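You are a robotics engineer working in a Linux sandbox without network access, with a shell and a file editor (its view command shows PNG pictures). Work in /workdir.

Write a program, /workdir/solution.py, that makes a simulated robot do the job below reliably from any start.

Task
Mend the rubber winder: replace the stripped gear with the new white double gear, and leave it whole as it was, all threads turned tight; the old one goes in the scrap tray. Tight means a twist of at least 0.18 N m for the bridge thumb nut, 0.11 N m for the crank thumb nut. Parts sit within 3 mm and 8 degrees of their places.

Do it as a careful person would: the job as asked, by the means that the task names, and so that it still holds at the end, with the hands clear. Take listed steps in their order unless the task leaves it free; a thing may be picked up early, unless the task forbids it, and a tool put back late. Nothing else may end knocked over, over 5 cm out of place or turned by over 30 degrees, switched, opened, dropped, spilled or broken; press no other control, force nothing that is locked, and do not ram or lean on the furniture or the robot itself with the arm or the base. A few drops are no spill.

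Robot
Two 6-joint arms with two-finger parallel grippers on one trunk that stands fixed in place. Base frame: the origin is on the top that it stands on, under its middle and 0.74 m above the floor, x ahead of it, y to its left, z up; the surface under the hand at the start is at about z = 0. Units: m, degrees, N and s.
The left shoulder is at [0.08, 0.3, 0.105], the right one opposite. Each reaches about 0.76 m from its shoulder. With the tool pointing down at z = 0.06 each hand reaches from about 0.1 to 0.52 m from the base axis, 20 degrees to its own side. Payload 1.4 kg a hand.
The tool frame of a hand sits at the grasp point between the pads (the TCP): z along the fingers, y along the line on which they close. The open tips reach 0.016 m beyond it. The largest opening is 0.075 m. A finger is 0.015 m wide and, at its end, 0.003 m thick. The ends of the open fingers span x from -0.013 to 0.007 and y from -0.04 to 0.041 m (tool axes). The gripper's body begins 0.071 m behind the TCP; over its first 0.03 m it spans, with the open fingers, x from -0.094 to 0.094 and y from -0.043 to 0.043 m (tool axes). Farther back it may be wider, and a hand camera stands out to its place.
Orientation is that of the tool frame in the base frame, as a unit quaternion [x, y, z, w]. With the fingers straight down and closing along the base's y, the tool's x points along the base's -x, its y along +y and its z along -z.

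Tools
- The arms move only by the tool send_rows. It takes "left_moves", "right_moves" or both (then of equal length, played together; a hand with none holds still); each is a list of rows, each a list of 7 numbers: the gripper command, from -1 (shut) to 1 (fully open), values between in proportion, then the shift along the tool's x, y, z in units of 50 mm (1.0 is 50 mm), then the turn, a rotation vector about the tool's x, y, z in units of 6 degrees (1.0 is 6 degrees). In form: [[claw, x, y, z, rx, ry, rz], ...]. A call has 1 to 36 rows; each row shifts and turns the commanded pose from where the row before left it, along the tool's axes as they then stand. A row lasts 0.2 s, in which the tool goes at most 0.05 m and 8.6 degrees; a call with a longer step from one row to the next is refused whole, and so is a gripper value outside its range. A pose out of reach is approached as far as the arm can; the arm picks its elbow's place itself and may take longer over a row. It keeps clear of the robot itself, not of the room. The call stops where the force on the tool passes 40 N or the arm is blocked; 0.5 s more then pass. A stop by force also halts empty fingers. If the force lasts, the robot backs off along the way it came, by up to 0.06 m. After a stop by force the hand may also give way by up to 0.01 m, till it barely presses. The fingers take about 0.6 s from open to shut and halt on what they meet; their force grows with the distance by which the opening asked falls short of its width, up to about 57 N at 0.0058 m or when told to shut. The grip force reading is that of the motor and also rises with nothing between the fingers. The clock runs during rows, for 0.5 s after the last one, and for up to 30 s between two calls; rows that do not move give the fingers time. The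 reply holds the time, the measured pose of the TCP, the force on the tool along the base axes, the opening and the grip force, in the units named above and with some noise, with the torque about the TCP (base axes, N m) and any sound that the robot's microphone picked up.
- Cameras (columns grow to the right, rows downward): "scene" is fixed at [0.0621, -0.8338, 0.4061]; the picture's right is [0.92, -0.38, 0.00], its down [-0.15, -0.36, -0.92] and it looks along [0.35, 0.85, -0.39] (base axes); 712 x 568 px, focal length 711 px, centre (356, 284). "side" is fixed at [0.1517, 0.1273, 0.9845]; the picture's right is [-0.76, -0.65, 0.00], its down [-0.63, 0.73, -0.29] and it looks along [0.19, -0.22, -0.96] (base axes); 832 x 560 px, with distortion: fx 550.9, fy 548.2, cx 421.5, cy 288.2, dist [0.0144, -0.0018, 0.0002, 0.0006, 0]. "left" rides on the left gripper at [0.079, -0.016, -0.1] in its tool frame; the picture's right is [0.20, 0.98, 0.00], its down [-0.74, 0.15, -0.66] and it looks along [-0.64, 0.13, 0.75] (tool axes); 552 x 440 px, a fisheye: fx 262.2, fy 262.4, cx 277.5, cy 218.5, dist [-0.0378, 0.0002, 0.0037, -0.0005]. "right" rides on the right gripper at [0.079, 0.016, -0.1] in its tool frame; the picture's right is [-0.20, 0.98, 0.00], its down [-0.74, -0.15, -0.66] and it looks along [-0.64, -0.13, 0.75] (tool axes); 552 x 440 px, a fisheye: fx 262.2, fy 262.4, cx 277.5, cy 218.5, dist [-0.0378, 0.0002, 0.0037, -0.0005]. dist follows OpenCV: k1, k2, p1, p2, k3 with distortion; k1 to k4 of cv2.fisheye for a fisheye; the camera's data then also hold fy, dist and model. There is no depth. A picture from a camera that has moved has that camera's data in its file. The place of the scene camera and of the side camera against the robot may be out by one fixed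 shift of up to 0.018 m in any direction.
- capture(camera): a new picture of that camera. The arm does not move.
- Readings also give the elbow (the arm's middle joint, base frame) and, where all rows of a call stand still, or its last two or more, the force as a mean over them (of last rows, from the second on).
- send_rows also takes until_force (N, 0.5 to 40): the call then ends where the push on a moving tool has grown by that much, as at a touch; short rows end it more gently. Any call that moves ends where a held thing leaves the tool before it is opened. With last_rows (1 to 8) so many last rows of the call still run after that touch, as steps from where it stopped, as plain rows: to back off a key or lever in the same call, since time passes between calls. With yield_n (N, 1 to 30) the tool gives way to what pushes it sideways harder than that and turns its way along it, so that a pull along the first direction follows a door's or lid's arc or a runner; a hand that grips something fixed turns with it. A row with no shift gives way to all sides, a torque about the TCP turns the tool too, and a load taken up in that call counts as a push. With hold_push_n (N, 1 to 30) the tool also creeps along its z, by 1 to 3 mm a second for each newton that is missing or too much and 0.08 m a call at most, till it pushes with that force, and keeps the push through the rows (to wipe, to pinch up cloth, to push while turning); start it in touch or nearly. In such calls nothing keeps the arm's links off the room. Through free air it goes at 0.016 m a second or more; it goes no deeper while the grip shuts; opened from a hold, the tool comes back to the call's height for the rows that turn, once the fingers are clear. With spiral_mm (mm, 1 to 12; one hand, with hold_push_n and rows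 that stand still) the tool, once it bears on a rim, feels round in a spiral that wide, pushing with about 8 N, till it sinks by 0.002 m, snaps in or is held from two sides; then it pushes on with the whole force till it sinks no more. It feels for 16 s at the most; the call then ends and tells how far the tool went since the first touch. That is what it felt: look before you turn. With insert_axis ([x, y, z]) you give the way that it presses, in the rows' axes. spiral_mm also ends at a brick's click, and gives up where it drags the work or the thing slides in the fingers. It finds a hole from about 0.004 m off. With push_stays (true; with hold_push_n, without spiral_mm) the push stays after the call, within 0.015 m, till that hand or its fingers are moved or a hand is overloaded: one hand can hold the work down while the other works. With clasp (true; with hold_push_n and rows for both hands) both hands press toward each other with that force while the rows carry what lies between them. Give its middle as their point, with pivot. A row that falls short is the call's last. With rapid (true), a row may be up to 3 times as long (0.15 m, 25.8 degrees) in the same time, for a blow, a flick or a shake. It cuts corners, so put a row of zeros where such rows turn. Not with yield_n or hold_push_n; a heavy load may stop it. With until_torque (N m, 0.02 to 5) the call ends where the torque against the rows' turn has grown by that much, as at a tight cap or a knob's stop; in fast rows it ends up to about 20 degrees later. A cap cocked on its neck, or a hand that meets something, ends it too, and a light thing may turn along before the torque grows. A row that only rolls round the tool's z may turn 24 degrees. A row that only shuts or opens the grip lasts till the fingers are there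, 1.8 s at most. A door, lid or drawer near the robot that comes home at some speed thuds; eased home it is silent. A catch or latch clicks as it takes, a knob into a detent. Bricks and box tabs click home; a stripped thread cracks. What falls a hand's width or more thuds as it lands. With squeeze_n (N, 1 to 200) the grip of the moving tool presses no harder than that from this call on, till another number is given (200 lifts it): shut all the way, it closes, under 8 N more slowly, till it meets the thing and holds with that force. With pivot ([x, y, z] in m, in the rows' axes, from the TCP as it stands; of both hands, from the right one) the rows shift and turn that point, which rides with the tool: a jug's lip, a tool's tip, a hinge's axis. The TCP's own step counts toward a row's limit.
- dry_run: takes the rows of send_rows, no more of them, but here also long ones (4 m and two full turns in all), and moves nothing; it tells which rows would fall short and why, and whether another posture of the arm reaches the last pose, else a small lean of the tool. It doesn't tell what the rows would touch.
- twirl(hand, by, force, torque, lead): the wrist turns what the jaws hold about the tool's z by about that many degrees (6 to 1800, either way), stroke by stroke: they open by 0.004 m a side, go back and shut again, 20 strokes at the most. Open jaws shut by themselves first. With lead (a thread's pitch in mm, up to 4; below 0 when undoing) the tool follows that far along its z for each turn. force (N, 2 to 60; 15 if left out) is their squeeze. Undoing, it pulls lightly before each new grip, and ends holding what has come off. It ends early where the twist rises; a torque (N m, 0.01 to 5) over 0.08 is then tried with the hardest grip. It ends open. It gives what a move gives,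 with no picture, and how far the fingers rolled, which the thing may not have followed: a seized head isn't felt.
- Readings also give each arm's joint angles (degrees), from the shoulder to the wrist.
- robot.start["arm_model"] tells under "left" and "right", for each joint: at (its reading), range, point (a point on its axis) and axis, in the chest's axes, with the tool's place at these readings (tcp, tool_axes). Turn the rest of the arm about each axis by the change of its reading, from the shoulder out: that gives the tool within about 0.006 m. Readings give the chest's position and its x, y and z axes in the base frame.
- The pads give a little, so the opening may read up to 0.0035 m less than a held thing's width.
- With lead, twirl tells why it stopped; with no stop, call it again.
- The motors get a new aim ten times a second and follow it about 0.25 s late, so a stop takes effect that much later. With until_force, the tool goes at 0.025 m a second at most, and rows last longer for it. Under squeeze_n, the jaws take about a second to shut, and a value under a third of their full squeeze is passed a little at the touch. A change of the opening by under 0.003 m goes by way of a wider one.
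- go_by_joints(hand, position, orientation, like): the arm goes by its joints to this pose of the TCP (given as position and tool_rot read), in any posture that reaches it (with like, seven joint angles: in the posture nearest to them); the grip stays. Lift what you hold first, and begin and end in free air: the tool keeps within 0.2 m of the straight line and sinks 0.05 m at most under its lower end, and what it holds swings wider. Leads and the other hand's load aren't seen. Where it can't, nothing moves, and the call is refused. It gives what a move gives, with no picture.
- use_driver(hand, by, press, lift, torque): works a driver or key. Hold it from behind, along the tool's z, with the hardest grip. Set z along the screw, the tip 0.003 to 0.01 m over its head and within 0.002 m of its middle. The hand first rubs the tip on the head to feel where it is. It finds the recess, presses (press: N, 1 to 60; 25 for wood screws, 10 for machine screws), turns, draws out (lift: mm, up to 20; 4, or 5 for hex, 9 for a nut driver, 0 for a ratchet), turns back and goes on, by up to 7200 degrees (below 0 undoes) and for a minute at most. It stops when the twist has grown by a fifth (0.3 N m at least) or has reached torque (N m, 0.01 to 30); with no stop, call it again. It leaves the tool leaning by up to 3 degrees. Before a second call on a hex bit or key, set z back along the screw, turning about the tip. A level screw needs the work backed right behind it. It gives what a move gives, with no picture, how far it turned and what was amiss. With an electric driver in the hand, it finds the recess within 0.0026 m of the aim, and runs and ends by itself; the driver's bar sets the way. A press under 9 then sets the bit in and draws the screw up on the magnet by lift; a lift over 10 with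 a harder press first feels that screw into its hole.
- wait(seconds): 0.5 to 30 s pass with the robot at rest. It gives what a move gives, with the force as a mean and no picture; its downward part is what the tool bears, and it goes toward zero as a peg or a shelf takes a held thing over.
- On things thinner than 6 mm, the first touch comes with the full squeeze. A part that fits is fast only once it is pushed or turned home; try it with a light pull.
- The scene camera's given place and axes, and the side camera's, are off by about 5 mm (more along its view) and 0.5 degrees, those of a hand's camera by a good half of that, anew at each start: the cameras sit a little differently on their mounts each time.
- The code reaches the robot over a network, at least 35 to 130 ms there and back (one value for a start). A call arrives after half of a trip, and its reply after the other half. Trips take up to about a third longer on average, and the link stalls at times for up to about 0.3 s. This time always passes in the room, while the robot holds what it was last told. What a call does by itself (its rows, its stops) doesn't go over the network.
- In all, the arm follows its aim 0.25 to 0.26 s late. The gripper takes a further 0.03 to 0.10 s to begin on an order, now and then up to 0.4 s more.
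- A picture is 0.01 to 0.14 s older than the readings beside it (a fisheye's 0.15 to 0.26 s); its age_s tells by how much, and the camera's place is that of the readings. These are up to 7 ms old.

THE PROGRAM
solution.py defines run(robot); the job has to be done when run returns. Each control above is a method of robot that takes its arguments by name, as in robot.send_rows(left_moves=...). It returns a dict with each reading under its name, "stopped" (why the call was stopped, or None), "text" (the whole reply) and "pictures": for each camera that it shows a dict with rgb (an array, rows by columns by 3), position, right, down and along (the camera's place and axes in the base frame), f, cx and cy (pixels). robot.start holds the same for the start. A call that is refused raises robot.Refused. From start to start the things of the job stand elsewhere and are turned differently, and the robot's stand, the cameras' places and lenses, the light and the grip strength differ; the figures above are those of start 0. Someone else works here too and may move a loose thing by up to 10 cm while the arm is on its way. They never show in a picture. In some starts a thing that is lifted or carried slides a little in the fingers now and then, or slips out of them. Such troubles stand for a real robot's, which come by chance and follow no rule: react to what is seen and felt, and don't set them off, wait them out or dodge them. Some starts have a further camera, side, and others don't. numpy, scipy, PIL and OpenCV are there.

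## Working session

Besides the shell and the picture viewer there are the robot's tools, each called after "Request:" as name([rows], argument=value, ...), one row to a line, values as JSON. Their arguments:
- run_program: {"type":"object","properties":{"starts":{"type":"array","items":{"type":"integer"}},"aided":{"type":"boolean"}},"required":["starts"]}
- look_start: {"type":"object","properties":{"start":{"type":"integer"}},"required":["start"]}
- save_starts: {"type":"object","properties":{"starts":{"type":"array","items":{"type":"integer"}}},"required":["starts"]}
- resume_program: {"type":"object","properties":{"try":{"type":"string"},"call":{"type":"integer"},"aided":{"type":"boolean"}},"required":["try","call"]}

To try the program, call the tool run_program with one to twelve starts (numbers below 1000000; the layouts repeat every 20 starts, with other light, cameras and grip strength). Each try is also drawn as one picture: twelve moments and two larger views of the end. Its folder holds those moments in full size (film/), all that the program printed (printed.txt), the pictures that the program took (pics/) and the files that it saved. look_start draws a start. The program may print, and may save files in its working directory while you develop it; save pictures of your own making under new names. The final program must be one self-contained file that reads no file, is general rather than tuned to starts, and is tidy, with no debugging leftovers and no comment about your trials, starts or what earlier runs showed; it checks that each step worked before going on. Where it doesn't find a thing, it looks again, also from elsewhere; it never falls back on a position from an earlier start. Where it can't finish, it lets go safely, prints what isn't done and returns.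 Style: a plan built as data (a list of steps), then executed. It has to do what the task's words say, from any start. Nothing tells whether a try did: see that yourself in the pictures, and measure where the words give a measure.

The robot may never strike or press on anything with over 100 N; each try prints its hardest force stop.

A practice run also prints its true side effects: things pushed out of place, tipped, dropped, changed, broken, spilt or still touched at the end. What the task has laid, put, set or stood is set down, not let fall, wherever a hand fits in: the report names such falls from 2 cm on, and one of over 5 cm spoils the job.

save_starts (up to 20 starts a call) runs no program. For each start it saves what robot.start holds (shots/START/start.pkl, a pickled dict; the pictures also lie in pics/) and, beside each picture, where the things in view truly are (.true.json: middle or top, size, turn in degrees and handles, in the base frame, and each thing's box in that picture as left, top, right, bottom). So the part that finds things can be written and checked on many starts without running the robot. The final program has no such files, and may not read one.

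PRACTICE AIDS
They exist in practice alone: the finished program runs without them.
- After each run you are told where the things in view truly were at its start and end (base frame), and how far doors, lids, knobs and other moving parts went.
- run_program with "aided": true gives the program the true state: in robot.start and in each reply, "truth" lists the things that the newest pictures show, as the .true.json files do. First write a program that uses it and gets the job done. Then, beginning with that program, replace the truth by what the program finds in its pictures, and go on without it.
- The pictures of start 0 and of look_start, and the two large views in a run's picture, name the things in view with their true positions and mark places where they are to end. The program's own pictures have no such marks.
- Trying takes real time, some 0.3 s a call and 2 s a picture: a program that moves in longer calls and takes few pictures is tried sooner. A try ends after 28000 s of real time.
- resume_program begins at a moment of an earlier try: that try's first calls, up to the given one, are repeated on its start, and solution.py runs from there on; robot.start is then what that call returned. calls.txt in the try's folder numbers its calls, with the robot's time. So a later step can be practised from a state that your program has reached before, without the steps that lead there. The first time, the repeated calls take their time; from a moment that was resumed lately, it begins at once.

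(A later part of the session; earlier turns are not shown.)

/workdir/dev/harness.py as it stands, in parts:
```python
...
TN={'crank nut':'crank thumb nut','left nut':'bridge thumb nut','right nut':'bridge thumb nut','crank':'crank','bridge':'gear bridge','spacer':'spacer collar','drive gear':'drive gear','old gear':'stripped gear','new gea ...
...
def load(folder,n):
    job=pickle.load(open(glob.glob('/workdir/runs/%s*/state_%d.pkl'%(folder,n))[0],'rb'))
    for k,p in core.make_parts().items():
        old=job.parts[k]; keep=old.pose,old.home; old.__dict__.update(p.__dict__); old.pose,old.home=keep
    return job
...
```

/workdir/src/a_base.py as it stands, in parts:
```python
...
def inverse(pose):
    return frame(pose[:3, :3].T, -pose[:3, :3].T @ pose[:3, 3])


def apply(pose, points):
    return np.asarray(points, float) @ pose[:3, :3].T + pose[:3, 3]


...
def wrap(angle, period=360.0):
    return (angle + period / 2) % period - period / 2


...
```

```bash
cd /workdir/dev; cat > slides.py <<'EOF'
from harness import *
from core import *
for d in sorted(glob.glob('/workdir/runs/%s*'%sys.argv[1])):
    L=pickle.load(open(d+'/log.pkl','rb')); K=[e for e in L if e['kind']=='look']
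    c=[t['centre'] for e in K for t in e['truth'] or [] if t['name']=='winder frame']; W=-np.array([c[0][0],c[0][1],0])*1e3
    print(d); last=None; seen={}
    for e in K:
        if e['fit'] is None: continue
        tool=e['fit']@inverse(e['mount'])
        for t in e['truth']:
            if 'centre' not in t or t['name'] in('bridge thumb nut',) or (e['load'] and TN[e['load']]==t['name']): 
                if e['load'] and TN[e['load']]==t['name']: seen.pop(t['name'],None)
                continue
            p=np.array(t['centre'])*1e3+W; k=t['name']
            if k in seen and (np.linalg.norm(p-seen[k][0])>(0.5 if 'winder' in k or 'tray' in k else 3.5) or (abs(wrap(t['yaw']-seen[k][1]))>4 and 'nut' not in k)) and not ('nut' in k and np.linalg.norm((p-seen[k][0])[:2])<2): print('   moved',k,seen[k][2],'->',e['n'],seen[k][0],p,seen[k][1],t['yaw'],e['step'])
            seen[k]=(p,t['yaw'],e['n'])
        if not e['load']: last=None; continue
        T=[t for t in e['truth'] if t['name']==TN[e['load']]]
        if not T: continue
        p=min((np.array(t['centre'])*1e3+W for t in T),key=lambda p:np.linalg.norm(p-tool[:3,3])); q=apply(inverse(tool),p)
        if last is not None and np.linalg.norm(q-last[1])>1.8: print('  slide',e['load'],last[0],'->',e['n'],'tool',q-last[1],'world',tool[:3,:3]@(q-last[1]),'op %.1f %.1f'%(last[2],e['opening']))
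        last=(e['n'],q,e['opening'])
EOF
python slides.py 017; python slides.py 016
```

```text
/workdir/runs/017_start14
   moved ring weight 5 -> 5 [ -85. -540.   10.] [ -20. -540.   10.] -90.0 -90.0 
   moved ring weight 5 -> 7 [ -20. -540.   10.] [ -85. -540.   10.] -90.0 -90.0 
   moved ring weight 7 -> 7 [ -85. -540.   10.] [ -20. -540.   10.] -90.0 -90.0 
   moved ring weight 9 -> 9 [ -20. -540.   10.] [ -85. -540.   10.] -90.0 -90.0 
   moved ring weight 9 -> 9 [ -85. -540.   10.] [ -20. -605.   10.] -90.0 -90.0 
   moved ring weight 9 -> 11 [ -20. -605.   10.] [ -20. -540.   10.] -90.0 -90.0 
   moved ring weight 11 -> 11 [ -20. -540.   10.] [ -85. -540.   10.] -90.0 -90.0 
   moved ring weight 11 -> 56 [ -85. -540.   10.] [ -20. -540.   10.] -90.0 -90.0 unscrew crank nut
   moved ring weight 56 -> 56 [ -20. -540.   10.] [ -85. -540.   10.] -90.0 -90.0 unscrew crank nut
   moved ring weight 56 -> 61 [ -85. -540.   10.] [ -20. -540.   10.] -90.0 -90.0 unscrew crank nut
   moved ring weight 61 -> 61 [ -20. -540.   10.] [ -85. -540.   10.] -90.0 -90.0 unscrew crank nut
   moved ring weight 61 -> 127 [ -85. -540.   10.] [ -20. -540.   10.] -90.0 -90.0 unscrew left nut
   moved ring weight 127 -> 127 [ -20. -540.   10.] [ -85. -540.   10.] -90.0 -90.0 unscrew left nut
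   moved ring weight 127 -> 131 [ -85. -540.   10.] [ -20. -540.   10.] -90.0 -90.0 unscrew left nut
   moved ring weight 131 -> 131 [ -20. -540.   10.] [ -85. -540.   10.] -90.0 -90.0 unscrew left nut
   moved ring weight 131 -> 192 [ -85. -540.   10.] [ -20. -540.   10.] -90.0 -90.0 unscrew right nut
   moved ring weight 192 -> 192 [ -20. -540.   10.] [ -85. -540.   10.] -90.0 -90.0 unscrew right nut
   moved ring weight 192 -> 196 [ -85. -540.   10.] [ -20. -540.   10.] -90.0 -90.0 unscrew right nut
   moved ring weight 196 -> 196 [ -20. -540.   10.] [ -85. -540.   10.] -90.0 -90.0 unscrew right nut
   moved ring weight 196 -> 213 [ -85. -540.   10.] [ -20. -540.   10.] -90.0 -90.0 park right nut
   moved ring weight 213 -> 213 [ -20. -540.   10.] [ -85. -540.   10.] -90.0 -90.0 park right nut
   moved ring weight 213 -> 217 [ -85. -540.   10.] [ -20. -540.   10.] -90.0 -90.0 park right nut
   moved ring weight 217 -> 217 [ -20. -540.   10.] [ -85. -540.   10.] -90.0 -90.0 park right nut
   moved ring weight 268 -> 268 [ -85. -540.   10.] [ -20. -540.   10.] -90.0 -90.0 park old gear
   moved ring weight 268 -> 273 [ -20. -540.   10.] [ -85. -540.   10.] -90.0 -90.0 park old gear
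   moved ring weight 273 -> 273 [ -85. -540.   10.] [ -20. -540.   10.] -90.0 -90.0 park old gear
   moved ring weight 273 -> 276 [ -20. -540.   10.] [ -85. -540.   10.] -90.0 -90.0 park old gear
  slide spacer 345 -> 347 tool [-1.4  -0.86  0.77] world [ 1.34  1.15 -0.4 ] op 11.5 11.5
   moved ring weight 278 -> 355 [ -85. -540.   10.] [ -20. -540.   10.] -90.0 -90.0 put_on spacer
   moved ring weight 355 -> 355 [ -20. -540.   10.] [ -85. -540.   10.] -90.0 -90.0 put_on spacer
   moved ring weight 355 -> 357 [ -85. -540.   10.] [ -20. -540.   10.] -90.0 -90.0 put_on spacer
   moved ring weight 357 -> 357 [ -20. -540.   10.] [ -85. -540.   10.] -90.0 -90.0 put_on spacer
   moved ring weight 357 -> 360 [ -85. -540.   10.] [ -20. -540.   10.] -90.0 -90.0 put_on spacer
   moved ring weight 360 -> 360 [ -20. -540.   10.] [ -85. -540.   10.] -90.0 -90.0 put_on spacer
   moved ring weight 360 -> 362 [ -85. -540.   10.] [ -20. -540.   10.] -90.0 -90.0 put_on spacer
   moved ring weight 362 -> 362 [ -20. -540.   10.] [ -85. -540.   10.] -90.0 -90.0 put_on spacer
   moved ring weight 362 -> 377 [ -85. -540.   10.] [ -20. -540.   10.] -90.0 -90.0 put_on bridge
   moved ring weight 377 -> 377 [ -20. -540.   10.] [ -85. -540.   10.] -90.0 -90.0 put_on bridge
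   moved ring weight 377 -> 380 [ -85. -540.   10.] [ -20. -540.   10.] -90.0 -90.0 put_on bridge
   moved ring weight 380 -> 380 [ -20. -540.   10.] [ -85. -540.   10.] -90.0 -90.0 put_on bridge
   moved ring weight 380 -> 382 [ -85. -540.   10.] [ -20. -540.   10.] -90.0 -90.0 put_on bridge
   moved ring weight 382 -> 382 [ -20. -540.   10.] [ -85. -540.   10.] -90.0 -90.0 put_on bridge
   moved ring weight 382 -> 449 [ -85. -540.   10.] [ -20. -540.   10.] -90.0 -90.0 screw right nut
   moved ring weight 449 -> 449 [ -20. -540.   10.] [ -85. -540.   10.] -90.0 -90.0 screw right nut
   moved ring weight 449 -> 451 [ -85. -540.   10.] [ -20. -540.   10.] -90.0 -90.0 screw right nut
   moved ring weight 451 -> 451 [ -20. -540.   10.] [ -85. -540.   10.] -90.0 -90.0 screw right nut
   moved ring weight 451 -> 454 [ -85. -540.   10.] [ -20. -540.   10.] -90.0 -90.0 screw right nut
   moved ring weight 454 -> 454 [ -20. -540.   10.] [ -85. -540.   10.] -90.0 -90.0 screw right nut
   moved ring weight 454 -> 457 [ -85. -540.   10.] [ -20. -540.   10.] -90.0 -90.0 screw right nut
   moved ring weight 457 -> 457 [ -20. -540.   10.] [ -85. -540.   10.] -90.0 -90.0 screw right nut
   moved ring weight 457 -> 459 [ -85. -540.   10.] [ -20. -540.   10.] -90.0 -90.0 screw right nut
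   moved ring weight 459 -> 459 [ -20. -540.   10.] [ -85. -540.   10.] -90.0 -90.0 screw right nut
   moved ring weight 459 -> 578 [ -85. -540.   10.] [ -20. -540.   10.] -90.0 -90.0 put_on crank
   moved ring weight 578 -> 578 [ -20. -540.   10.] [ -85. -540.   10.] -90.0 -90.0 put_on crank
   moved ring weight 578 -> 584 [ -85. -540.   10.] [ -20. -540.   10.] -90.0 -90.0 put_on crank
   moved ring weight 584 -> 584 [ -20. -540.   10.] [ -85. -540.   10.] -90.0 -90.0 put_on crank
   moved ring weight 584 -> 590 [ -85. -540.   10.] [ -20. -540.   10.] -90.0 -90.0 put_on crank
   moved ring weight 590 -> 590 [ -20. -540.   10.] [ -85. -540.   10.] -90.0 -90.0 put_on crank
   moved ring weight 590 -> 594 [ -85. -540.   10.] [ -20. -540.   10.] -90.0 -90.0 put_on crank
   moved ring weight 594 -> 594 [ -20. -540.   10.] [ -85. -540.   10.] -90.0 -90.0 put_on crank
   moved ring weight 594 -> 597 [ -85. -540.   10.] [ -20. -540.   10.] -90.0 -90.0 put_on crank
   moved ring weight 597 -> 597 [ -20. -540.   10.] [ -85. -540.   10.] -90.0 -90.0 put_on crank
   moved ring weight 597 -> 599 [ -85. -540.   10.] [ -20. -540.   10.] -90.0 -90.0 put_on crank
   moved ring weight 599 -> 599 [ -20. -540.   10.] [ -85. -540.   10.] -90.0 -90.0 put_on crank
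   moved ring weight 661 -> 661 [ -85. -540.   10.] [ -20. -540.   10.] -90.0 -90.0 screw crank nut
   moved ring weight 661 -> 663 [ -20. -540.   10.] [ -85. -540.   10.] -90.0 -90.0 screw crank nut
   moved ring weight 663 -> 663 [ -85. -540.   10.] [ -20. -540.   10.] -90.0 -90.0 screw crank nut
   moved ring weight 663 -> 665 [ -20. -540.   10.] [ -85. -540.   10.] -90.0 -90.0 screw crank nut
   moved ring weight 665 -> 665 [ -85. -540.   10.] [ -20. -540.   10.] -90.0 -90.0 screw crank nut
   moved ring weight 665 -> 667 [ -20. -540.   10.] [ -85. -540.   10.] -90.0 -90.0 screw crank nut
   moved ring weight 667 -> 667 [ -85. -540.   10.] [ -20. -540.   10.] -90.0 -90.0 screw crank nut
   moved ring weight 667 -> 669 [ -20. -540.   10.] [ -85. -540.   10.] -90.0 -90.0 screw crank nut
   moved ring weight 669 -> 669 [ -85. -540.   10.] [ -20. -540.   10.] -90.0 -90.0 screw crank nut
   moved ring weight 669 -> 671 [ -20. -540.   10.] [ -85. -540.   10.] -90.0 -90.0 screw crank nut
   moved ring weight 671 -> 671 [ -85. -540.   10.] [ -20. -540.   10.] -90.0 -90.0 screw crank nut
   moved ring weight 671 -> 673 [ -20. -540.   10.] [ -85. -540.   10.] -90.0 -90.0 screw crank nut
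   moved ring weight 673 -> 673 [ -85. -540.   10.] [ -20. -540.   10.] -90.0 -90.0 screw crank nut
   moved ring weight 673 -> 675 [ -20. -540.   10.] [ -85. -540.   10.] -90.0 -90.0 screw crank nut
   moved ring weight 675 -> 675 [ -85. -540.   10.] [ -20. -540.   10.] -90.0 -90.0 screw crank nut
   moved ring weight 675 -> 678 [ -20. -540.   10.] [ -85. -540.   10.] -90.0 -90.0 screw crank nut
   moved ring weight 678 -> 678 [ -85. -540.   10.] [ -20. -540.   10.] -90.0 -90.0 screw crank nut
   moved ring weight 678 -> 680 [ -20. -540.   10.] [ -85. -540.   10.] -90.0 -90.0 screw crank nut
   moved ring weight 680 -> 680 [ -85. -540.   10.] [ -20. -540.   10.] -90.0 -90.0 screw crank nut
   moved ring weight 680 -> 682 [ -20. -540.   10.] [ -85. -540.   10.] -90.0 -90.0 screw crank nut
   moved ring weight 682 -> 682 [ -85. -540.   10.] [ -20. -540.   10.] -90.0 -90.0 screw crank nut
   moved ring weight 682 -> 684 [ -20. -540.   10.] [ -85. -540.   10.] -90.0 -90.0 screw crank nut
   moved ring weight 684 -> 684 [ -85. -540.   10.] [ -20. -540.   10.] -90.0 -90.0 screw crank nut
   moved ring weight 684 -> 688 [ -20. -540.   10.] [ -85. -540.   10.] -90.0 -90.0 screw crank nut
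   moved ring weight 688 -> 688 [ -85. -540.   10.] [ -20. -540.   10.] -90.0 -90.0 screw crank nut
   moved ring weight 688 -> 691 [ -20. -540.   10.] [ -85. -540.   10.] -90.0 -90.0 screw crank nut
   moved ring weight 691 -> 691 [ -85. -540.   10.] [ -20. -540.   10.] -90.0 -90.0 screw crank nut
   moved ring weight 691 -> 693 [ -20. -540.   10.] [ -85. -540.   10.] -90.0 -90.0 screw crank nut
   moved ring weight 693 -> 693 [ -85. -540.   10.] [ -20. -540.   10.] -90.0 -90.0 screw crank nut
   moved ring weight 693 -> 695 [ -20. -540.   10.] [ -85. -540.   10.] -90.0 -90.0 screw crank nut
   moved ring weight 695 -> 695 [ -85. -540.   10.] [ -20. -540.   10.] -90.0 -90.0 screw crank nut
   moved ring weight 695 -> 697 [ -20. -540.   10.] [ -85. -540.   10.] -90.0 -90.0 screw crank nut
   moved ring weight 697 -> 697 [ -85. -540.   10.] [ -20. -540.   10.] -90.0 -90.0 screw crank nut
   moved ring weight 697 -> 699 [ -20. -540.   10.] [ -85. -540.   10.] -90.0 -90.0 screw crank nut
   moved ring weight 699 -> 699 [ -85. -540.   10.] [ -20. -540.   10.] -90.0 -90.0 screw crank nut
   moved ring weight 699 -> 701 [ -20. -540.   10.] [ -85. -540.   10.] -90.0 -90.0 screw crank nut
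   moved ring weight 701 -> 701 [ -85. -540.   10.] [ -20. -540.   10.] -90.0 -90.0 screw crank nut
   moved ring weight 701 -> 703 [ -20. -540.   10.] [ -85. -540.   10.] -90.0 -90.0 screw crank nut
   moved ring weight 703 -> 703 [ -85. -540.   10.] [ -20. -540.   10.] -90.0 -90.0 screw crank nut
   moved ring weight 703 -> 705 [ -20. -540.   10.] [ -85. -540.   10.] -90.0 -90.0 screw crank nut
   moved ring weight 705 -> 705 [ -85. -540.   10.] [ -20. -540.   10.] -90.0 -90.0 screw crank nut
   moved ring weight 705 -> 707 [ -20. -540.   10.] [ -85. -540.   10.] -90.0 -90.0 screw crank nut
   moved ring weight 707 -> 707 [ -85. -540.   10.] [ -20. -540.   10.] -90.0 -90.0 screw crank nut
   moved ring weight 707 -> 709 [ -20. -540.   10.] [ -85. -540.   10.] -90.0 -90.0 screw crank nut
   moved ring weight 709 -> 709 [ -85. -540.   10.] [ -20. -540.   10.] -90.0 -90.0 screw crank nut
   moved ring weight 709 -> 712 [ -20. -540.   10.] [ -85. -540.   10.] -90.0 -90.0 screw crank nut
   moved ring weight 712 -> 712 [ -85. -540.   10.] [ -20. -540.   10.] -90.0 -90.0 screw crank nut
   moved ring weight 712 -> 714 [ -20. -540.   10.] [ -85. -540.   10.] -90.0 -90.0 screw crank nut
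   moved ring weight 714 -> 714 [ -85. -540.   10.] [ -20. -540.   10.] -90.0 -90.0 screw crank nut
   moved ring weight 714 -> 716 [ -20. -540.   10.] [ -85. -540.   10.] -90.0 -90.0 screw crank nut
   moved ring weight 716 -> 716 [ -85. -540.   10.] [ -20. -540.   10.] -90.0 -90.0 screw crank nut
   moved ring weight 716 -> 718 [ -20. -540.   10.] [ -85. -540.   10.] -90.0 -90.0 screw crank nut
   moved ring weight 718 -> 718 [ -85. -540.   10.] [ -20. -540.   10.] -90.0 -90.0 screw crank nut
   moved ring weight 718 -> 720 [ -20. -540.   10.] [ -85. -540.   10.] -90.0 -90.0 screw crank nut
   moved ring weight 720 -> 720 [ -85. -540.   10.] [ -20. -540.   10.] -90.0 -90.0 screw crank nut
   moved ring weight 720 -> 722 [ -20. -540.   10.] [ -85. -540.   10.] -90.0 -90.0 screw crank nut
   moved ring weight 722 -> 722 [ -85. -540.   10.] [ -20. -540.   10.] -90.0 -90.0 screw crank nut
   moved ring weight 722 -> 724 [ -20. -540.   10.] [ -85. -540.   10.] -90.0 -90.0 screw crank nut
   moved ring weight 724 -> 724 [ -85. -540.   10.] [ -20. -540.   10.] -90.0 -90.0 screw crank nut
   moved ring weight 724 -> 726 [ -20. -540.   10.] [ -85. -540.   10.] -90.0 -90.0 screw crank nut
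   moved ring weight 726 -> 726 [ -85. -540.   10.] [ -20. -540.   10.] -90.0 -90.0 screw crank nut
/workdir/runs/017_start15
   moved ring weight 5 -> 5 [ -20. -540.   10.] [ -85. -540.   10.] -90.0 -90.0 
   moved ring weight 7 -> 7 [ -85. -540.   10.] [ -20. -540.   10.] -90.0 -90.0 
   moved ring weight 9 -> 9 [ -20. -540.   10.] [ -85. -540.   10.] -90.0 -90.0 
   moved ring weight 9 -> 9 [ -85. -540.   10.] [ -20. -605.   10.] -90.0 -90.0 
   moved ring weight 9 -> 11 [ -20. -605.   10.] [ -20. -540.   10.] -90.0 -90.0 
   moved ring weight 11 -> 11 [ -20. -540.   10.] [ -85. -540.   10.] -90.0 -90.0 
   moved ring weight 11 -> 217 [ -85. -540.   10.] [ -20. -540.   10.] -90.0 -90.0 unscrew right nut
   moved ring weight 217 -> 217 [ -20. -540.   10.] [ -85. -540.   10.] -90.0 -90.0 unscrew right nut
   moved ring weight 217 -> 223 [ -85. -540.   10.] [ -20. -540.   10.] -90.0 -90.0 unscrew right nut
   moved ring weight 223 -> 223 [ -20. -540.   10.] [ -85. -540.   10.] -90.0 -90.0 unscrew right nut
   moved ring weight 223 -> 240 [ -85. -540.   10.] [ -20. -540.   10.] -90.0 -90.0 park right nut
   moved ring weight 303 -> 303 [ -20. -540.   10.] [ -85. -540.   10.] -90.0 -90.0 park old gear
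   moved ring weight 303 -> 303 [ -85. -540.   10.] [ -20. -605.   10.] -90.0 -90.0 park old gear
   moved ring weight 303 -> 309 [ -20. -605.   10.] [ -20. -540.   10.] -90.0 -90.0 park old gear
   moved ring weight 309 -> 309 [ -20. -540.   10.] [ -85. -540.   10.] -90.0 -90.0 park old gear
   moved ring weight 309 -> 312 [ -85. -540.   10.] [ -20. -540.   10.] -90.0 -90.0 park old gear
   moved ring weight 312 -> 312 [ -20. -540.   10.] [ -85. -540.   10.] -90.0 -90.0 park old gear
   moved ring weight 312 -> 314 [ -85. -540.   10.] [ -20. -540.   10.] -90.0 -90.0 park old gear
   moved ring weight 314 -> 314 [ -20. -540.   10.] [ -85. -540.   10.] -90.0 -90.0 park old gear
   moved ring weight 314 -> 347 [ -85. -540.   10.] [ -20. -540.   10.] -90.0 -90.0 put_on new gear
  slide spacer 406 -> 414 tool [ 0.08  0.61 -5.53] world [-1.14 -1.07  5.34] op 11.2 11.2
  slide spacer 414 -> 416 tool [ 0.56 -0.51  4.98] world [ 0.78  0.38 -4.97] op 11.2 11.2
  slide spacer 424 -> 432 tool [ 0.23  0.46 -4.71] world [-0.97 -1.12  4.5 ] op 11.2 11.2
  slide spacer 432 -> 434 tool [ 0.05 -0.64  4.93] world [ 1.05  0.83 -4.79] op 11.2 11.2
/workdir/runs/017_start2
   moved ring weight 5 -> 5 [ -85. -540.   10.] [ -20. -540.   10.] -90.0 -90.0 
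   moved ring weight 5 -> 7 [ -20. -540.   10.] [ -85. -540.   10.] -90.0 -90.0 
   moved ring weight 7 -> 7 [ -85. -540.   10.] [ -20. -540.   10.] -90.0 -90.0 
   moved ring weight 9 -> 9 [ -20. -540.   10.] [ -85. -540.   10.] -90.0 -90.0 
   moved ring weight 9 -> 9 [ -85. -540.   10.] [ -20. -605.   10.] -90.0 -90.0 
< truncated lines 158-239 >
...9 [ -20. -540.   10.] [ -85. -540.   10.] -90.0 -90.0 unscrew left nut
   moved ring weight 129 -> 187 [ -85. -540.   10.] [ -20. -540.   10.] -90.0 -90.0 unscrew right nut
   moved ring weight 187 -> 187 [ -20. -540.   10.] [ -85. -540.   10.] -90.0 -90.0 unscrew right nut
   moved ring weight 187 -> 191 [ -85. -540.   10.] [ -20. -540.   10.] -90.0 -90.0 unscrew right nut
   moved ring weight 191 -> 191 [ -20. -540.   10.] [ -85. -540.   10.] -90.0 -90.0 unscrew right nut
   moved ring weight 191 -> 206 [ -85. -540.   10.] [ -20. -540.   10.] -90.0 -90.0 park right nut
   moved ring weight 206 -> 206 [ -20. -540.   10.] [ -85. -540.   10.] -90.0 -90.0 park right nut
   moved ring weight 206 -> 211 [ -85. -540.   10.] [ -20. -540.   10.] -90.0 -90.0 park right nut
   moved ring weight 211 -> 211 [ -20. -540.   10.] [ -85. -540.   10.] -90.0 -90.0 park right nut
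   moved pinion 213 -> 216 [ 0. 50. 68.] [ 0. 50. 68.] -90.0 -125.0 park bridge
   moved spacer collar 213 -> 216 [ 0. 10. 78.] [ 0. 10. 78.] -90.0 -85.0 park bridge
   moved stripped gear 213 -> 216 [ 0. 10. 63.] [ 0. 10. 63.] -90.0 -76.0 park bridge
   moved ring weight 211 -> 254 [ -85. -540.   10.] [ -20. -540.   10.] -90.0 -90.0 park drive gear
   moved ring weight 254 -> 256 [ -20. -540.   10.] [ -85. -540.   10.] -90.0 -90.0 park drive gear
   moved ring weight 256 -> 258 [ -85. -540.   10.] [ -20. -540.   10.] -90.0 -90.0 park drive gear
   moved ring weight 258 -> 258 [ -20. -540.   10.] [ -85. -540.   10.] -90.0 -90.0 park drive gear
   moved ring weight 258 -> 262 [ -85. -540.   10.] [ -20. -540.   10.] -90.0 -90.0 park drive gear
   moved ring weight 262 -> 262 [ -20. -540.   10.] [ -85. -540.   10.] -90.0 -90.0 park drive gear
   moved ring weight 262 -> 272 [ -85. -540.   10.] [ -20. -540.   10.] -90.0 -90.0 park drive gear
   moved ring weight 272 -> 274 [ -20. -540.   10.] [ -85. -540.   10.] -90.0 -90.0 park drive gear
   moved ring weight 274 -> 276 [ -85. -540.   10.] [ -20. -540.   10.] -90.0 -90.0 park drive gear
   moved ring weight 276 -> 276 [ -20. -540.   10.] [ -85. -540.   10.] -90.0 -90.0 park drive gear
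   moved ring weight 276 -> 280 [ -85. -540.   10.] [ -20. -540.   10.] -90.0 -90.0 park drive gear
   moved ring weight 280 -> 280 [ -20. -540.   10.] [ -85. -540.   10.] -90.0 -90.0 park drive gear
   moved ring weight 280 -> 290 [ -85. -540.   10.] [ -20. -540.   10.] -90.0 -90.0 park drive gear
   moved ring weight 290 -> 292 [ -20. -540.   10.] [ -85. -540.   10.] -90.0 -90.0 park drive gear
   moved ring weight 292 -> 294 [ -85. -540.   10.] [ -20. -540.   10.] -90.0 -90.0 park drive gear
   moved ring weight 294 -> 294 [ -20. -540.   10.] [ -85. -540.   10.] -90.0 -90.0 park drive gear
   moved ring weight 294 -> 298 [ -85. -540.   10.] [ -20. -540.   10.] -90.0 -90.0 park drive gear
   moved ring weight 298 -> 298 [ -20. -540.   10.] [ -85. -540.   10.] -90.0 -90.0 park drive gear
/workdir/runs/017_start6
   moved ring weight 5 -> 5 [ -85. -540.   10.] [ -20. -540.   10.] -90.0 -90.0 
   moved ring weight 5 -> 7 [ -20. -540.   10.] [ -85. -540.   10.] -90.0 -90.0 
   moved ring weight 7 -> 7 [ -85. -540.   10.] [ -20. -540.   10.] -90.0 -90.0 
   moved ring weight 9 -> 9 [ -20. -540.   10.] [ -85. -540.   10.] -90.0 -90.0 
   moved ring weight 9 -> 9 [ -85. -540.   10.] [ -20. -605.   10.] -90.0 -90.0 
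   moved ring weight 9 -> 11 [ -20. -605.   10.] [ -20. -540.   10.] -90.0 -90.0 
  slide crank 64 -> 66 tool [ 2.94  0.82 -1.41] world [-0.83 -3.22  0.46] op 19.2 18.7
/workdir/runs/017_start9
   moved ring weight 5 -> 5 [ -85. -540.   10.] [ -20. -540.   10.] -90.0 -90.0 
   moved white double gear 5 -> 7 [ -29. -157.   19.] [  56. -157.   19.] 69.0 24.0 
   moved ring weight 5 -> 7 [ -20. -540.   10.] [ -85. -540.   10.] -90.0 -90.0 
   moved ring weight 7 -> 7 [ -85. -540.   10.] [ -20. -540.   10.] -90.0 -90.0 
   moved white double gear 7 -> 9 [  56. -157.   19.] [  66. -158.   19.] 24.0 24.0 
   moved ring weight 9 -> 9 [ -20. -540.   10.] [ -85. -540.   10.] -90.0 -90.0 
   moved ring weight 9 -> 9 [ -85. -540.   10.] [ -20. -605.   10.] -90.0 -90.0 
   moved ring weight 9 -> 11 [ -20. -605.   10.] [ -20. -540.   10.] -90.0 -90.0 
   moved ring weight 11 -> 11 [ -20. -540.   10.] [ -85. -540.   10.] -90.0 -90.0 
   moved ring weight 11 -> 56 [ -85. -540.   10.] [ -20. -540.   10.] -90.0 -90.0 unscrew crank nut
   moved ring weight 56 -> 56 [ -20. -540.   10.] [ -85. -540.   10.] -90.0 -90.0 unscrew crank nut
   moved ring weight 56 -> 60 [ -85. -540.   10.] [ -20. -540.   10.] -90.0 -90.0 unscrew crank nut
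   moved ring weight 60 -> 60 [ -20. -540.   10.] [ -85. -540.   10.] -90.0 -90.0 unscrew crank nut
   moved ring weight 60 -> 126 [ -85. -540.   10.] [ -20. -540.   10.] -90.0 -90.0 unscrew left nut
   moved ring weight 126 -> 126 [ -20. -540.   10.] [ -85. -540.   10.] -90.0 -90.0 unscrew left nut
   moved ring weight 126 -> 126 [ -85. -540.   10.] [ -20. -605.   10.] -90.0 -90.0 unscrew left nut
   moved ring weight 126 -> 130 [ -20. -605.   10.] [ -20. -540.   10.] -90.0 -90.0 unscrew left nut
   moved ring weight 130 -> 130 [ -20. -540.   10.] [ -85. -540.   10.] -90.0 -90.0 unscrew left nut
   moved ring weight 130 -> 130 [ -85. -540.   10.] [ -20. -605.   10.] -90.0 -90.0 unscrew left nut
   moved ring weight 130 -> 186 [ -20. -605.   10.] [ -85. -540.   10.] -90.0 -90.0 unscrew right nut
   moved ring weight 186 -> 186 [ -85. -540.   10.] [ -20. -540.   10.] -90.0 -90.0 unscrew right nut
  slide right nut 184 -> 186 tool [1.99 0.59 0.84] world [-1.25  1.57 -1.  ] op 25.0 25.0
   moved ring weight 186 -> 190 [ -20. -540.   10.] [ -85. -540.   10.] -90.0 -90.0 unscrew right nut
   moved ring weight 190 -> 190 [ -85. -540.   10.] [ -20. -540.   10.] -90.0 -90.0 unscrew right nut
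   moved ring weight 201 -> 201 [ -20. -540.   10.] [ -85. -540.   10.] -90.0 -90.0 park right nut
   moved ring weight 201 -> 208 [ -85. -540.   10.] [ -20. -540.   10.] -90.0 -90.0 park right nut
   moved ring weight 208 -> 208 [ -20. -540.   10.] [ -85. -540.   10.] -90.0 -90.0 park right nut
   moved ring weight 208 -> 258 [ -85. -540.   10.] [ -20. -540.   10.] -90.0 -90.0 park old gear
   moved ring weight 258 -> 258 [ -20. -540.   10.] [ -85. -540.   10.] -90.0 -90.0 park old gear
   moved ring weight 258 -> 260 [ -85. -540.   10.] [ -20. -540.   10.] -90.0 -90.0 park old gear
   moved ring weight 262 -> 262 [ -20. -540.   10.] [ -85. -540.   10.] -90.0 -90.0 park old gear
   moved ring weight 262 -> 266 [ -85. -540.   10.] [ -20. -540.   10.] -90.0 -90.0 park old gear
   moved ring weight 266 -> 266 [ -20. -540.   10.] [ -85. -540.   10.] -90.0 -90.0 park old gear
   moved ring weight 266 -> 268 [ -85. -540.   10.] [ -20. -540.   10.] -90.0 -90.0 park old gear
   moved ring weight 268 -> 268 [ -20. -540.   10.] [ -85. -540.   10.] -90.0 -90.0 park old gear
   moved crank thumb nut 268 -> 273 [  81. -143.   27.] [  84. -148.   28.] -43.0 119.0 park old gear
   moved ring weight 268 -> 273 [ -85. -540.   10.] [ -20. -540.   10.] -90.0 -90.0 park old gear
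   moved ring weight 273 -> 273 [ -20. -540.   10.] [ -85. -540.   10.] -90.0 -90.0 park old gear
   moved crank thumb nut 273 -> 276 [  84. -148.   28.] [  90. -153.   28.] 119.0 152.0 park old gear
   moved ring weight 273 -> 276 [ -85. -540.   10.] [ -20. -540.   10.] -90.0 -90.0 park old gear
   moved ring weight 276 -> 276 [ -20. -540.   10.] [ -85. -540.   10.] -90.0 -90.0 park old gear
   moved crank thumb nut 276 -> 278 [  90. -153.   28.] [  88. -153.   43.] 152.0 151.0 park old gear
   moved ring weight 276 -> 278 [ -85. -540.   10.] [ -20. -540.   10.] -90.0 -90.0 park old gear
   moved ring weight 278 -> 278 [ -20. -540.   10.] [ -85. -540.   10.] -90.0 -90.0 park old gear
   moved ring weight 278 -> 280 [ -85. -540.   10.] [ -20. -540.   10.] -90.0 -90.0 park old gear
   moved ring weight 280 -> 280 [ -20. -540.   10.] [ -85. -540.   10.] -90.0 -90.0 park old gear
   moved crank thumb nut 280 -> 282 [  88. -153.   50.] [  0.  30. 119.] 135.0 -145.0 park old gear
  slide drive gear 302 -> 304 tool [ 0.52 -0.08  3.13] world [ 0.44  0.06 -3.15] op 15.9 15.8
   moved pinion 308 -> 313 [ 0. 50. 68.] [ 0. 50. 68.] -90.0 -53.0 put_on new gear
   moved white double gear 308 -> 313 [ 0. 10. 63.] [ 0. 10. 63.] 103.0 87.0 put_on new gear
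   moved crank thumb nut 308 -> 313 [-1. 32. 72.] [ 5. 31. 72.] -153.0 -168.0 put_on new gear
/workdir/runs/016_start0
   moved ring weight 5 -> 5 [ -85. -540.   10.] [ -20. -540.   10.] -90.0 -90.0 
   moved ring weight 5 -> 7 [ -20. -540.   10.] [ -85. -540.   10.] -90.0 -90.0 
   moved ring weight 7 -> 7 [ -85. -540.   10.] [ -20. -540.   10.] -90.0 -90.0 
   moved ring weight 9 -> 9 [ -20. -540.   10.] [ -85. -540.   10.] -90.0 -90.0 
   moved ring weight 9 -> 9 [ -85. -540.   10.] [ -20. -605.   10.] -90.0 -90.0 
   moved ring weight 9 -> 11 [ -20. -605.   10.] [ -20. -540.   10.] -90.0 -90.0 
   moved ring weight 11 -> 11 [ -20. -540.   10.] [ -85. -540.   10.] -90.0 -90.0 
   moved ring weight 11 -> 138 [ -85. -540.   10.] [ -20. -540.   10.] -90.0 -90.0 unscrew left nut
   moved ring weight 205 -> 205 [ -20. -540.   10.] [ -85. -540.   10.] -90.0 -90.0 unscrew right nut
   moved ring weight 205 -> 209 [ -85. -540.   10.] [ -20. -540.   10.] -90.0 -90.0 unscrew right nut
   moved ring weight 209 -> 209 [ -20. -540.   10.] [ -85. -540.   10.] -90.0 -90.0 unscrew right nut
   moved ring weight 209 -> 220 [ -85. -540.   10.] [ -20. -540.   10.] -90.0 -90.0 park right nut
   moved ring weight 220 -> 220 [ -20. -540.   10.] [ -85. -540.   10.] -90.0 -90.0 park right nut
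  slide bridge 218 -> 220 tool [ 0.44 -0.77  2.18] world [-0.02 -0.74 -2.23] op 34.4 34.4
   moved ring weight 220 -> 225 [ -85. -540.   10.] [ -20. -540.   10.] -90.0 -90.0 park right nut
   moved ring weight 225 -> 225 [ -20. -540.   10.] [ -85. -540.   10.] -90.0 -90.0 park right nut
   moved spacer collar 229 -> 232 [ 0. 10. 78.] [ 0. 10. 78.] -90.0 -85.0 park bridge
  slide old gear 272 -> 275 tool [ 43.72 -30.51  74.43] world [  9.31 -38.33 -82.62] op 21.4 0.0
/workdir/runs/016_start1
   moved ring weight 5 -> 5 [ -85. -540.   10.] [ -20. -540.   10.] -90.0 -90.0 
   moved ring weight 5 -> 7 [ -20. -540.   10.] [ -85. -540.   10.] -90.0 -90.0 
   moved ring weight 7 -> 7 [ -85. -540.   10.] [ -20. -540.   10.] -90.0 -90.0 
   moved ring weight 9 -> 9 [ -20. -540.   10.] [ -85. -540.   10.] -90.0 -90.0 
   moved ring weight 9 -> 9 [ -85. -540.   10.] [ -20. -605.   10.] -90.0 -90.0 
   moved ring weight 9 -> 11 [ -20. -605.   10.] [ -20. -540.   10.] -90.0 -90.0 
   moved ring weight 11 -> 11 [ -20. -540.   10.] [ -85. -540.   10.] -90.0 -90.0 
   moved ring weight 11 -> 114 [ -85. -540.   10.] [ -20. -540.   10.] -90.0 -90.0 unscrew left nut
   moved ring weight 183 -> 183 [ -20. -540.   10.] [ -85. -540.   10.] -90.0 -90.0 unscrew right nut
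  slide right nut 180 -> 183 tool [ 27.95  26.36 103.98] world [ -20.09   24.48 -106.23] op 24.2 0.0
/workdir/runs/016_start14
   moved ring weight 5 -> 5 [ -85. -540.   10.] [ -20. -540.   10.] -90.0 -90.0 
   moved ring weight 5 -> 7 [ -20. -540.   10.] [ -85. -540.   10.] -90.0 -90.0 
   moved ring weight 7 -> 7 [ -85. -540.   10.] [ -20. -540.   10.] -90.0 -90.0 
   moved ring weight 9 -> 9 [ -20. -540.   10.] [ -85. -540.   10.] -90.0 -90.0 
   moved ring weight 9 -> 9 [ -85. -540.   10.] [ -20. -605.   10.] -90.0 -90.0 
   moved ring weight 9 -> 11 [ -20. -605.   10.] [ -20. -540.   10.] -90.0 -90.0 
   moved ring weight 11 -> 11 [ -20. -540.   10.] [ -85. -540.   10.] -90.0 -90.0 
   moved ring weight 11 -> 127 [ -85. -540.   10.] [ -20. -540.   10.] -90.0 -90.0 unscrew left nut
   moved ring weight 188 -> 188 [ -20. -540.   10.] [ -85. -540.   10.] -90.0 -90.0 unscrew right nut
   moved ring weight 188 -> 193 [ -85. -540.   10.] [ -20. -540.   10.] -90.0 -90.0 unscrew right nut
   moved ring weight 193 -> 193 [ -20. -540.   10.] [ -85. -540.   10.] -90.0 -90.0 unscrew right nut
   moved ring weight 193 -> 202 [ -85. -540.   10.] [ -20. -540.   10.] -90.0 -90.0 park right nut
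   moved ring weight 202 -> 202 [ -20. -540.   10.] [ -85. -540.   10.] -90.0 -90.0 park right nut
   moved ring weight 202 -> 206 [ -85. -540.   10.] [ -20. -540.   10.] -90.0 -90.0 park right nut
   moved ring weight 206 -> 206 [ -20. -540.   10.] [ -85. -540.   10.] -90.0 -90.0 park right nut
   moved ring weight 248 -> 248 [ -85. -540.   10.] [ -20. -540.   10.] -90.0 -90.0 park old gear
   moved ring weight 248 -> 250 [ -20. -540.   10.] [ -85. -540.   10.] -90.0 -90.0 park old gear
   moved ring weight 250 -> 250 [ -85. -540.   10.] [ -20. -540.   10.] -90.0 -90.0 park old gear
   moved ring weight 250 -> 252 [ -20. -540.   10.] [ -85. -540.   10.] -90.0 -90.0 park old gear
   moved ring weight 252 -> 252 [ -85. -540.   10.] [ -20. -540.   10.] -90.0 -90.0 park old gear
   moved ring weight 252 -> 254 [ -20. -540.   10.] [ -85. -540.   10.] -90.0 -90.0 park old gear
   moved ring weight 254 -> 254 [ -85. -540.   10.] [ -20. -540.   10.] -90.0 -90.0 park old gear
   moved ring weight 254 -> 257 [ -20. -540.   10.] [ -85. -540.   10.] -90.0 -90.0 park old gear
   moved ring weight 259 -> 286 [ -85. -540.   10.] [ -20. -540.   10.] -90.0 -90.0 park old gear
   moved ring weight 286 -> 288 [ -20. -540.   10.] [ -85. -540.   10.] -90.0 -90.0 park old gear
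   moved ring weight 288 -> 290 [ -85. -540.   10.] [ -20. -540.   10.] -90.0 -90.0 park old gear
   moved ring weight 290 -> 290 [ -20. -540.   10.] [ -85. -540.   10.] -90.0 -90.0 park old gear
   moved ring weight 290 -> 292 [ -85. -540.   10.] [ -20. -540.   10.] -90.0 -90.0 park old gear
   moved ring weight 292 -> 292 [ -20. -540.   10.] [ -85. -540.   10.] -90.0 -90.0 park old gear
/workdir/runs/016_start2
   moved ring weight 5 -> 5 [ -85. -540.   10.] [ -20. -540.   10.] -90.0 -90.0 
   moved ring weight 5 -> 7 [ -20. -540.   10.] [ -85. -540.   10.] -90.0 -90.0 
   moved ring weight 7 -> 7 [ -85. -540.   10.] [ -20. -540.   10.] -90.0 -90.0 
   moved ring weight 9 -> 9 [ -20. -540.   10.] [ -85. -540.   10.] -90.0 -90.0 
   moved ring weight 9 -> 9 [ -85. -540.   10.] [ -20. -605.   10.] -90.0 -90.0 
   moved ring weight 9 -> 11 [ -20. -605.   10.] [ -20. -540.   10.] -90.0 -90.0 
   moved ring weight 11 -> 11 [ -20. -540.   10.] [ -85. -540.   10.] -90.0 -90.0 
   moved pinion 285 -> 288 [ 0. 50. 68.] [ 0. 51. 68.] -87.0 -32.0 put_on left nut
   moved drive gear 285 -> 288 [  0. -30.  82.] [  0. -30.  82.] -86.0 -80.0 put_on left nut
   moved crank 285 -> 288 [ -3.  -4. 115.] [ -6.  -5. 115.] -86.0 -78.0 put_on left nut
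   moved stripped gear 285 -> 288 [ 0. 10. 63.] [ 0. 11. 63.] -94.0 -112.0 put_on left nut
   moved pinion 288 -> 291 [ 0. 51. 68.] [ 0. 51. 68.] -32.0 23.0 put_on left nut
   moved drive gear 288 -> 291 [  0. -30.  82.] [  0. -30.  82.] -80.0 -75.0 put_on left nut
   moved stripped gear 288 -> 291 [ 0. 11. 63.] [ 0. 10. 63.] -112.0 -130.0 put_on left nut
```

```bash
cd /workdir/dev; sed -i "s/t\['name'\] in('bridge thumb nut',)/t['name'] in('bridge thumb nut','ring weight')/" slides.py; python slides.py 017_start[2345] | cut -c1-150; cd ..; sed -n '/== park old gear/,$p' runs/017_start4/events.txt | cut -c1-130 | head -24; sed -n '/== put_on crank:/,$p' runs/017_start14/events.txt | cut -c1-130 | head -20; grep -o '"name": "\(spacer collar\|scrap tray\|winder frame\|winder board\|pinion\)"[^}]*' -h runs/017_start14/pics/*.true.json shots/0/pics/*side*true.json 2>/dev/null | cut -c1-130 | sort | uniq | head
```

```text
/workdir/runs/017_start2
  slide right nut 185 -> 187 tool [1.96 1.57 1.49] world [-1.77  1.62 -1.67] op 24.6 24.6
   moved winder frame 307 -> 315 [ 0.  0. 71.] [-1.  0. 71.] -90.0 -90.0 put_on drive gear
/workdir/runs/017_start3
   moved winder frame 145 -> 152 [ 0.  0. 71.] [-1.  0. 71.] -90.0 -90.0 park left nut
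   moved scrap tray 191 -> 193 [-30. 330.  22.] [-30. 330.  23.] -90.0 -90.0 unscrew right nut
   moved scrap tray 193 -> 199 [-30. 330.  23.] [-31. 329.  22.] -90.0 -89.0 unscrew right nut
   moved scrap tray 208 -> 213 [-31. 329.  22.] [-56. 348.  22.] -89.0 -58.0 unscrew right nut
   moved scrap tray 213 -> 215 [-56. 348.  22.] [-56. 347.  22.] -58.0 -58.0 unscrew right nut
/workdir/runs/017_start4
   moved winder frame 174 -> 181 [ 0.  0. 71.] [-1.  0. 71.] -90.0 -90.0 park left nut
/workdir/runs/017_start5
   moved pinion 213 -> 216 [ 0. 50. 68.] [ 0. 50. 68.] -90.0 -125.0 park bridge
   moved spacer collar 213 -> 216 [ 0. 10. 78.] [ 0. 10. 78.] -90.0 -85.0 park bridge
   moved stripped gear 213 -> 216 [ 0. 10. 63.] [ 0. 10. 63.] -90.0 -76.0 park bridge
== park old gear: call 270 t 632 cpu 54
272 match new gear [-107.9 -86.8 9.0] y-12.6 t0.0 s0.70 c0.9 T[-108 -87 9.0] y-132 t0
272    miss [16.5 -28.0] -7.2 111111
273    miss [4.3 -33.5] -7.7 111111
274    miss [3.2 -32.2] -7.7 111111
275    miss [0.5 -31.5] -7.9 111101
276    miss [0.9 -31.2] -8.0 111111
278 match new gear [-107.9 -86.8 9.0] y-12.6 t0.0 s0.69 c0.9 T[-108 -87 9.0] y-132 t0
278    miss [-2.8 -31.3] -7.7 111111
279    miss [-1.1 -30.3] -7.8 111101
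280    miss [-0.6 -30.1] -8.1 111101
281    miss [-0.7 -31.2] -8.0 111101
282    miss [-1.7 -30.9] -7.7 111101
284 match new gear [-107.9 -86.8 9.0] y-12.5 t0.0 s0.70 c0.9 T[-108 -87 9.0] y-132 t0
284    miss [-2.1 -30.9] -7.8 111101
285    miss [-3.0 -31.0] -7.8 111101
286    miss [-2.7 -29.0] -8.0 111101
287    miss [-3.0 -30.2] -7.9 111101
288    miss [-3.0 -30.4] -7.9 111101
290 match new gear [-107.9 -86.8 9.0] y-12.6 t0.0 s0.69 c0.89 T[-108 -87 9.0] y-132 t0
290    miss [-2.0 -28.6] -7.8 111101
291    miss [-2.4 -31.1] -7.8 111101
292    miss [-1.9 -30.3] -7.8 111101
293    miss [-2.6 -29.7] -8.1 111101
== put_on crank: call 576 t 1218 cpu 107
578 match crank nut [79.5 -130.0 9.0] y-18.8 t0.0 s0.94 c1.0 T[80 -130 9.0] y120 t0
578    miss [-0.9 -3.7] 0.0 001110
579    miss [-2.1 -1.3] -0.1 001110
580    miss [-2.2 -0.3] -0.2 000100
581    miss [0.6 -0.8] -0.2 001100
582    miss [-2.6 -0.9] -0.2 101110
584 match crank nut [79.5 -130.1 9.0] y-18.8 t0.0 s0.92 c1.0 T[80 -130 9.0] y120 t0
584    miss [-3.8 -1.9] 0.4 001010
585    miss [-3.8 -0.0] 0.3 001000
586    miss [-2.6 -0.5] 0.3 000100
587    miss [-0.8 -0.7] 0.3 001100
588    miss [-4.3 -0.8] 0.3 001000
590 match crank nut [79.5 -130.1 9.0] y-18.8 t0.0 s0.91 c1.0 T[80 -130 9.0] y120 t0
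590    miss [-1.9 -0.7] 0.2 000100
591    miss [-2.3 -0.9] 0.2 000100
592    miss [-2.7 -0.9] 0.2 000100
593    miss [-0.0 -1.0] 0.1 000000
594 match crank nut [79.5 -130.0 9.0] y-18.8 t0.0 s0.94 c1.0 T[80 -130 9.0] y120 t0
594    miss [-0.4 -1.0] 0.2 000000
"name": "pinion", "centre": [0.355, -0.12, 0.068], "size": [0.023, 0.023, 0.03], "yaw": -90.0, "tilt": 0, "foot_top_z": [0.053, 0.
"name": "scrap tray", "centre": [0.325, 0.16, 0.022], "size": [0.13, 0.1, 0.025], "yaw": -90.0, "tilt": 0, "foot_top_z": [0.009, 0
"name": "scrap tray", "top": [0.325, 0.16, 0.013], "size": [0.12, 0.09], "yaw": -90.0
"name": "winder board", "centre": [0.395, -0.17, 0.014], "size": [0.86, 0.36, 0.027], "yaw": -90.0, "tilt": 0, "foot_top_z": [0.0,
"name": "winder frame", "centre": [0.355, -0.17, 0.071], "size": [0.19, 0.1, 0.123], "yaw": -90.0, "tilt": 0, "foot_top_z": [0.009
```

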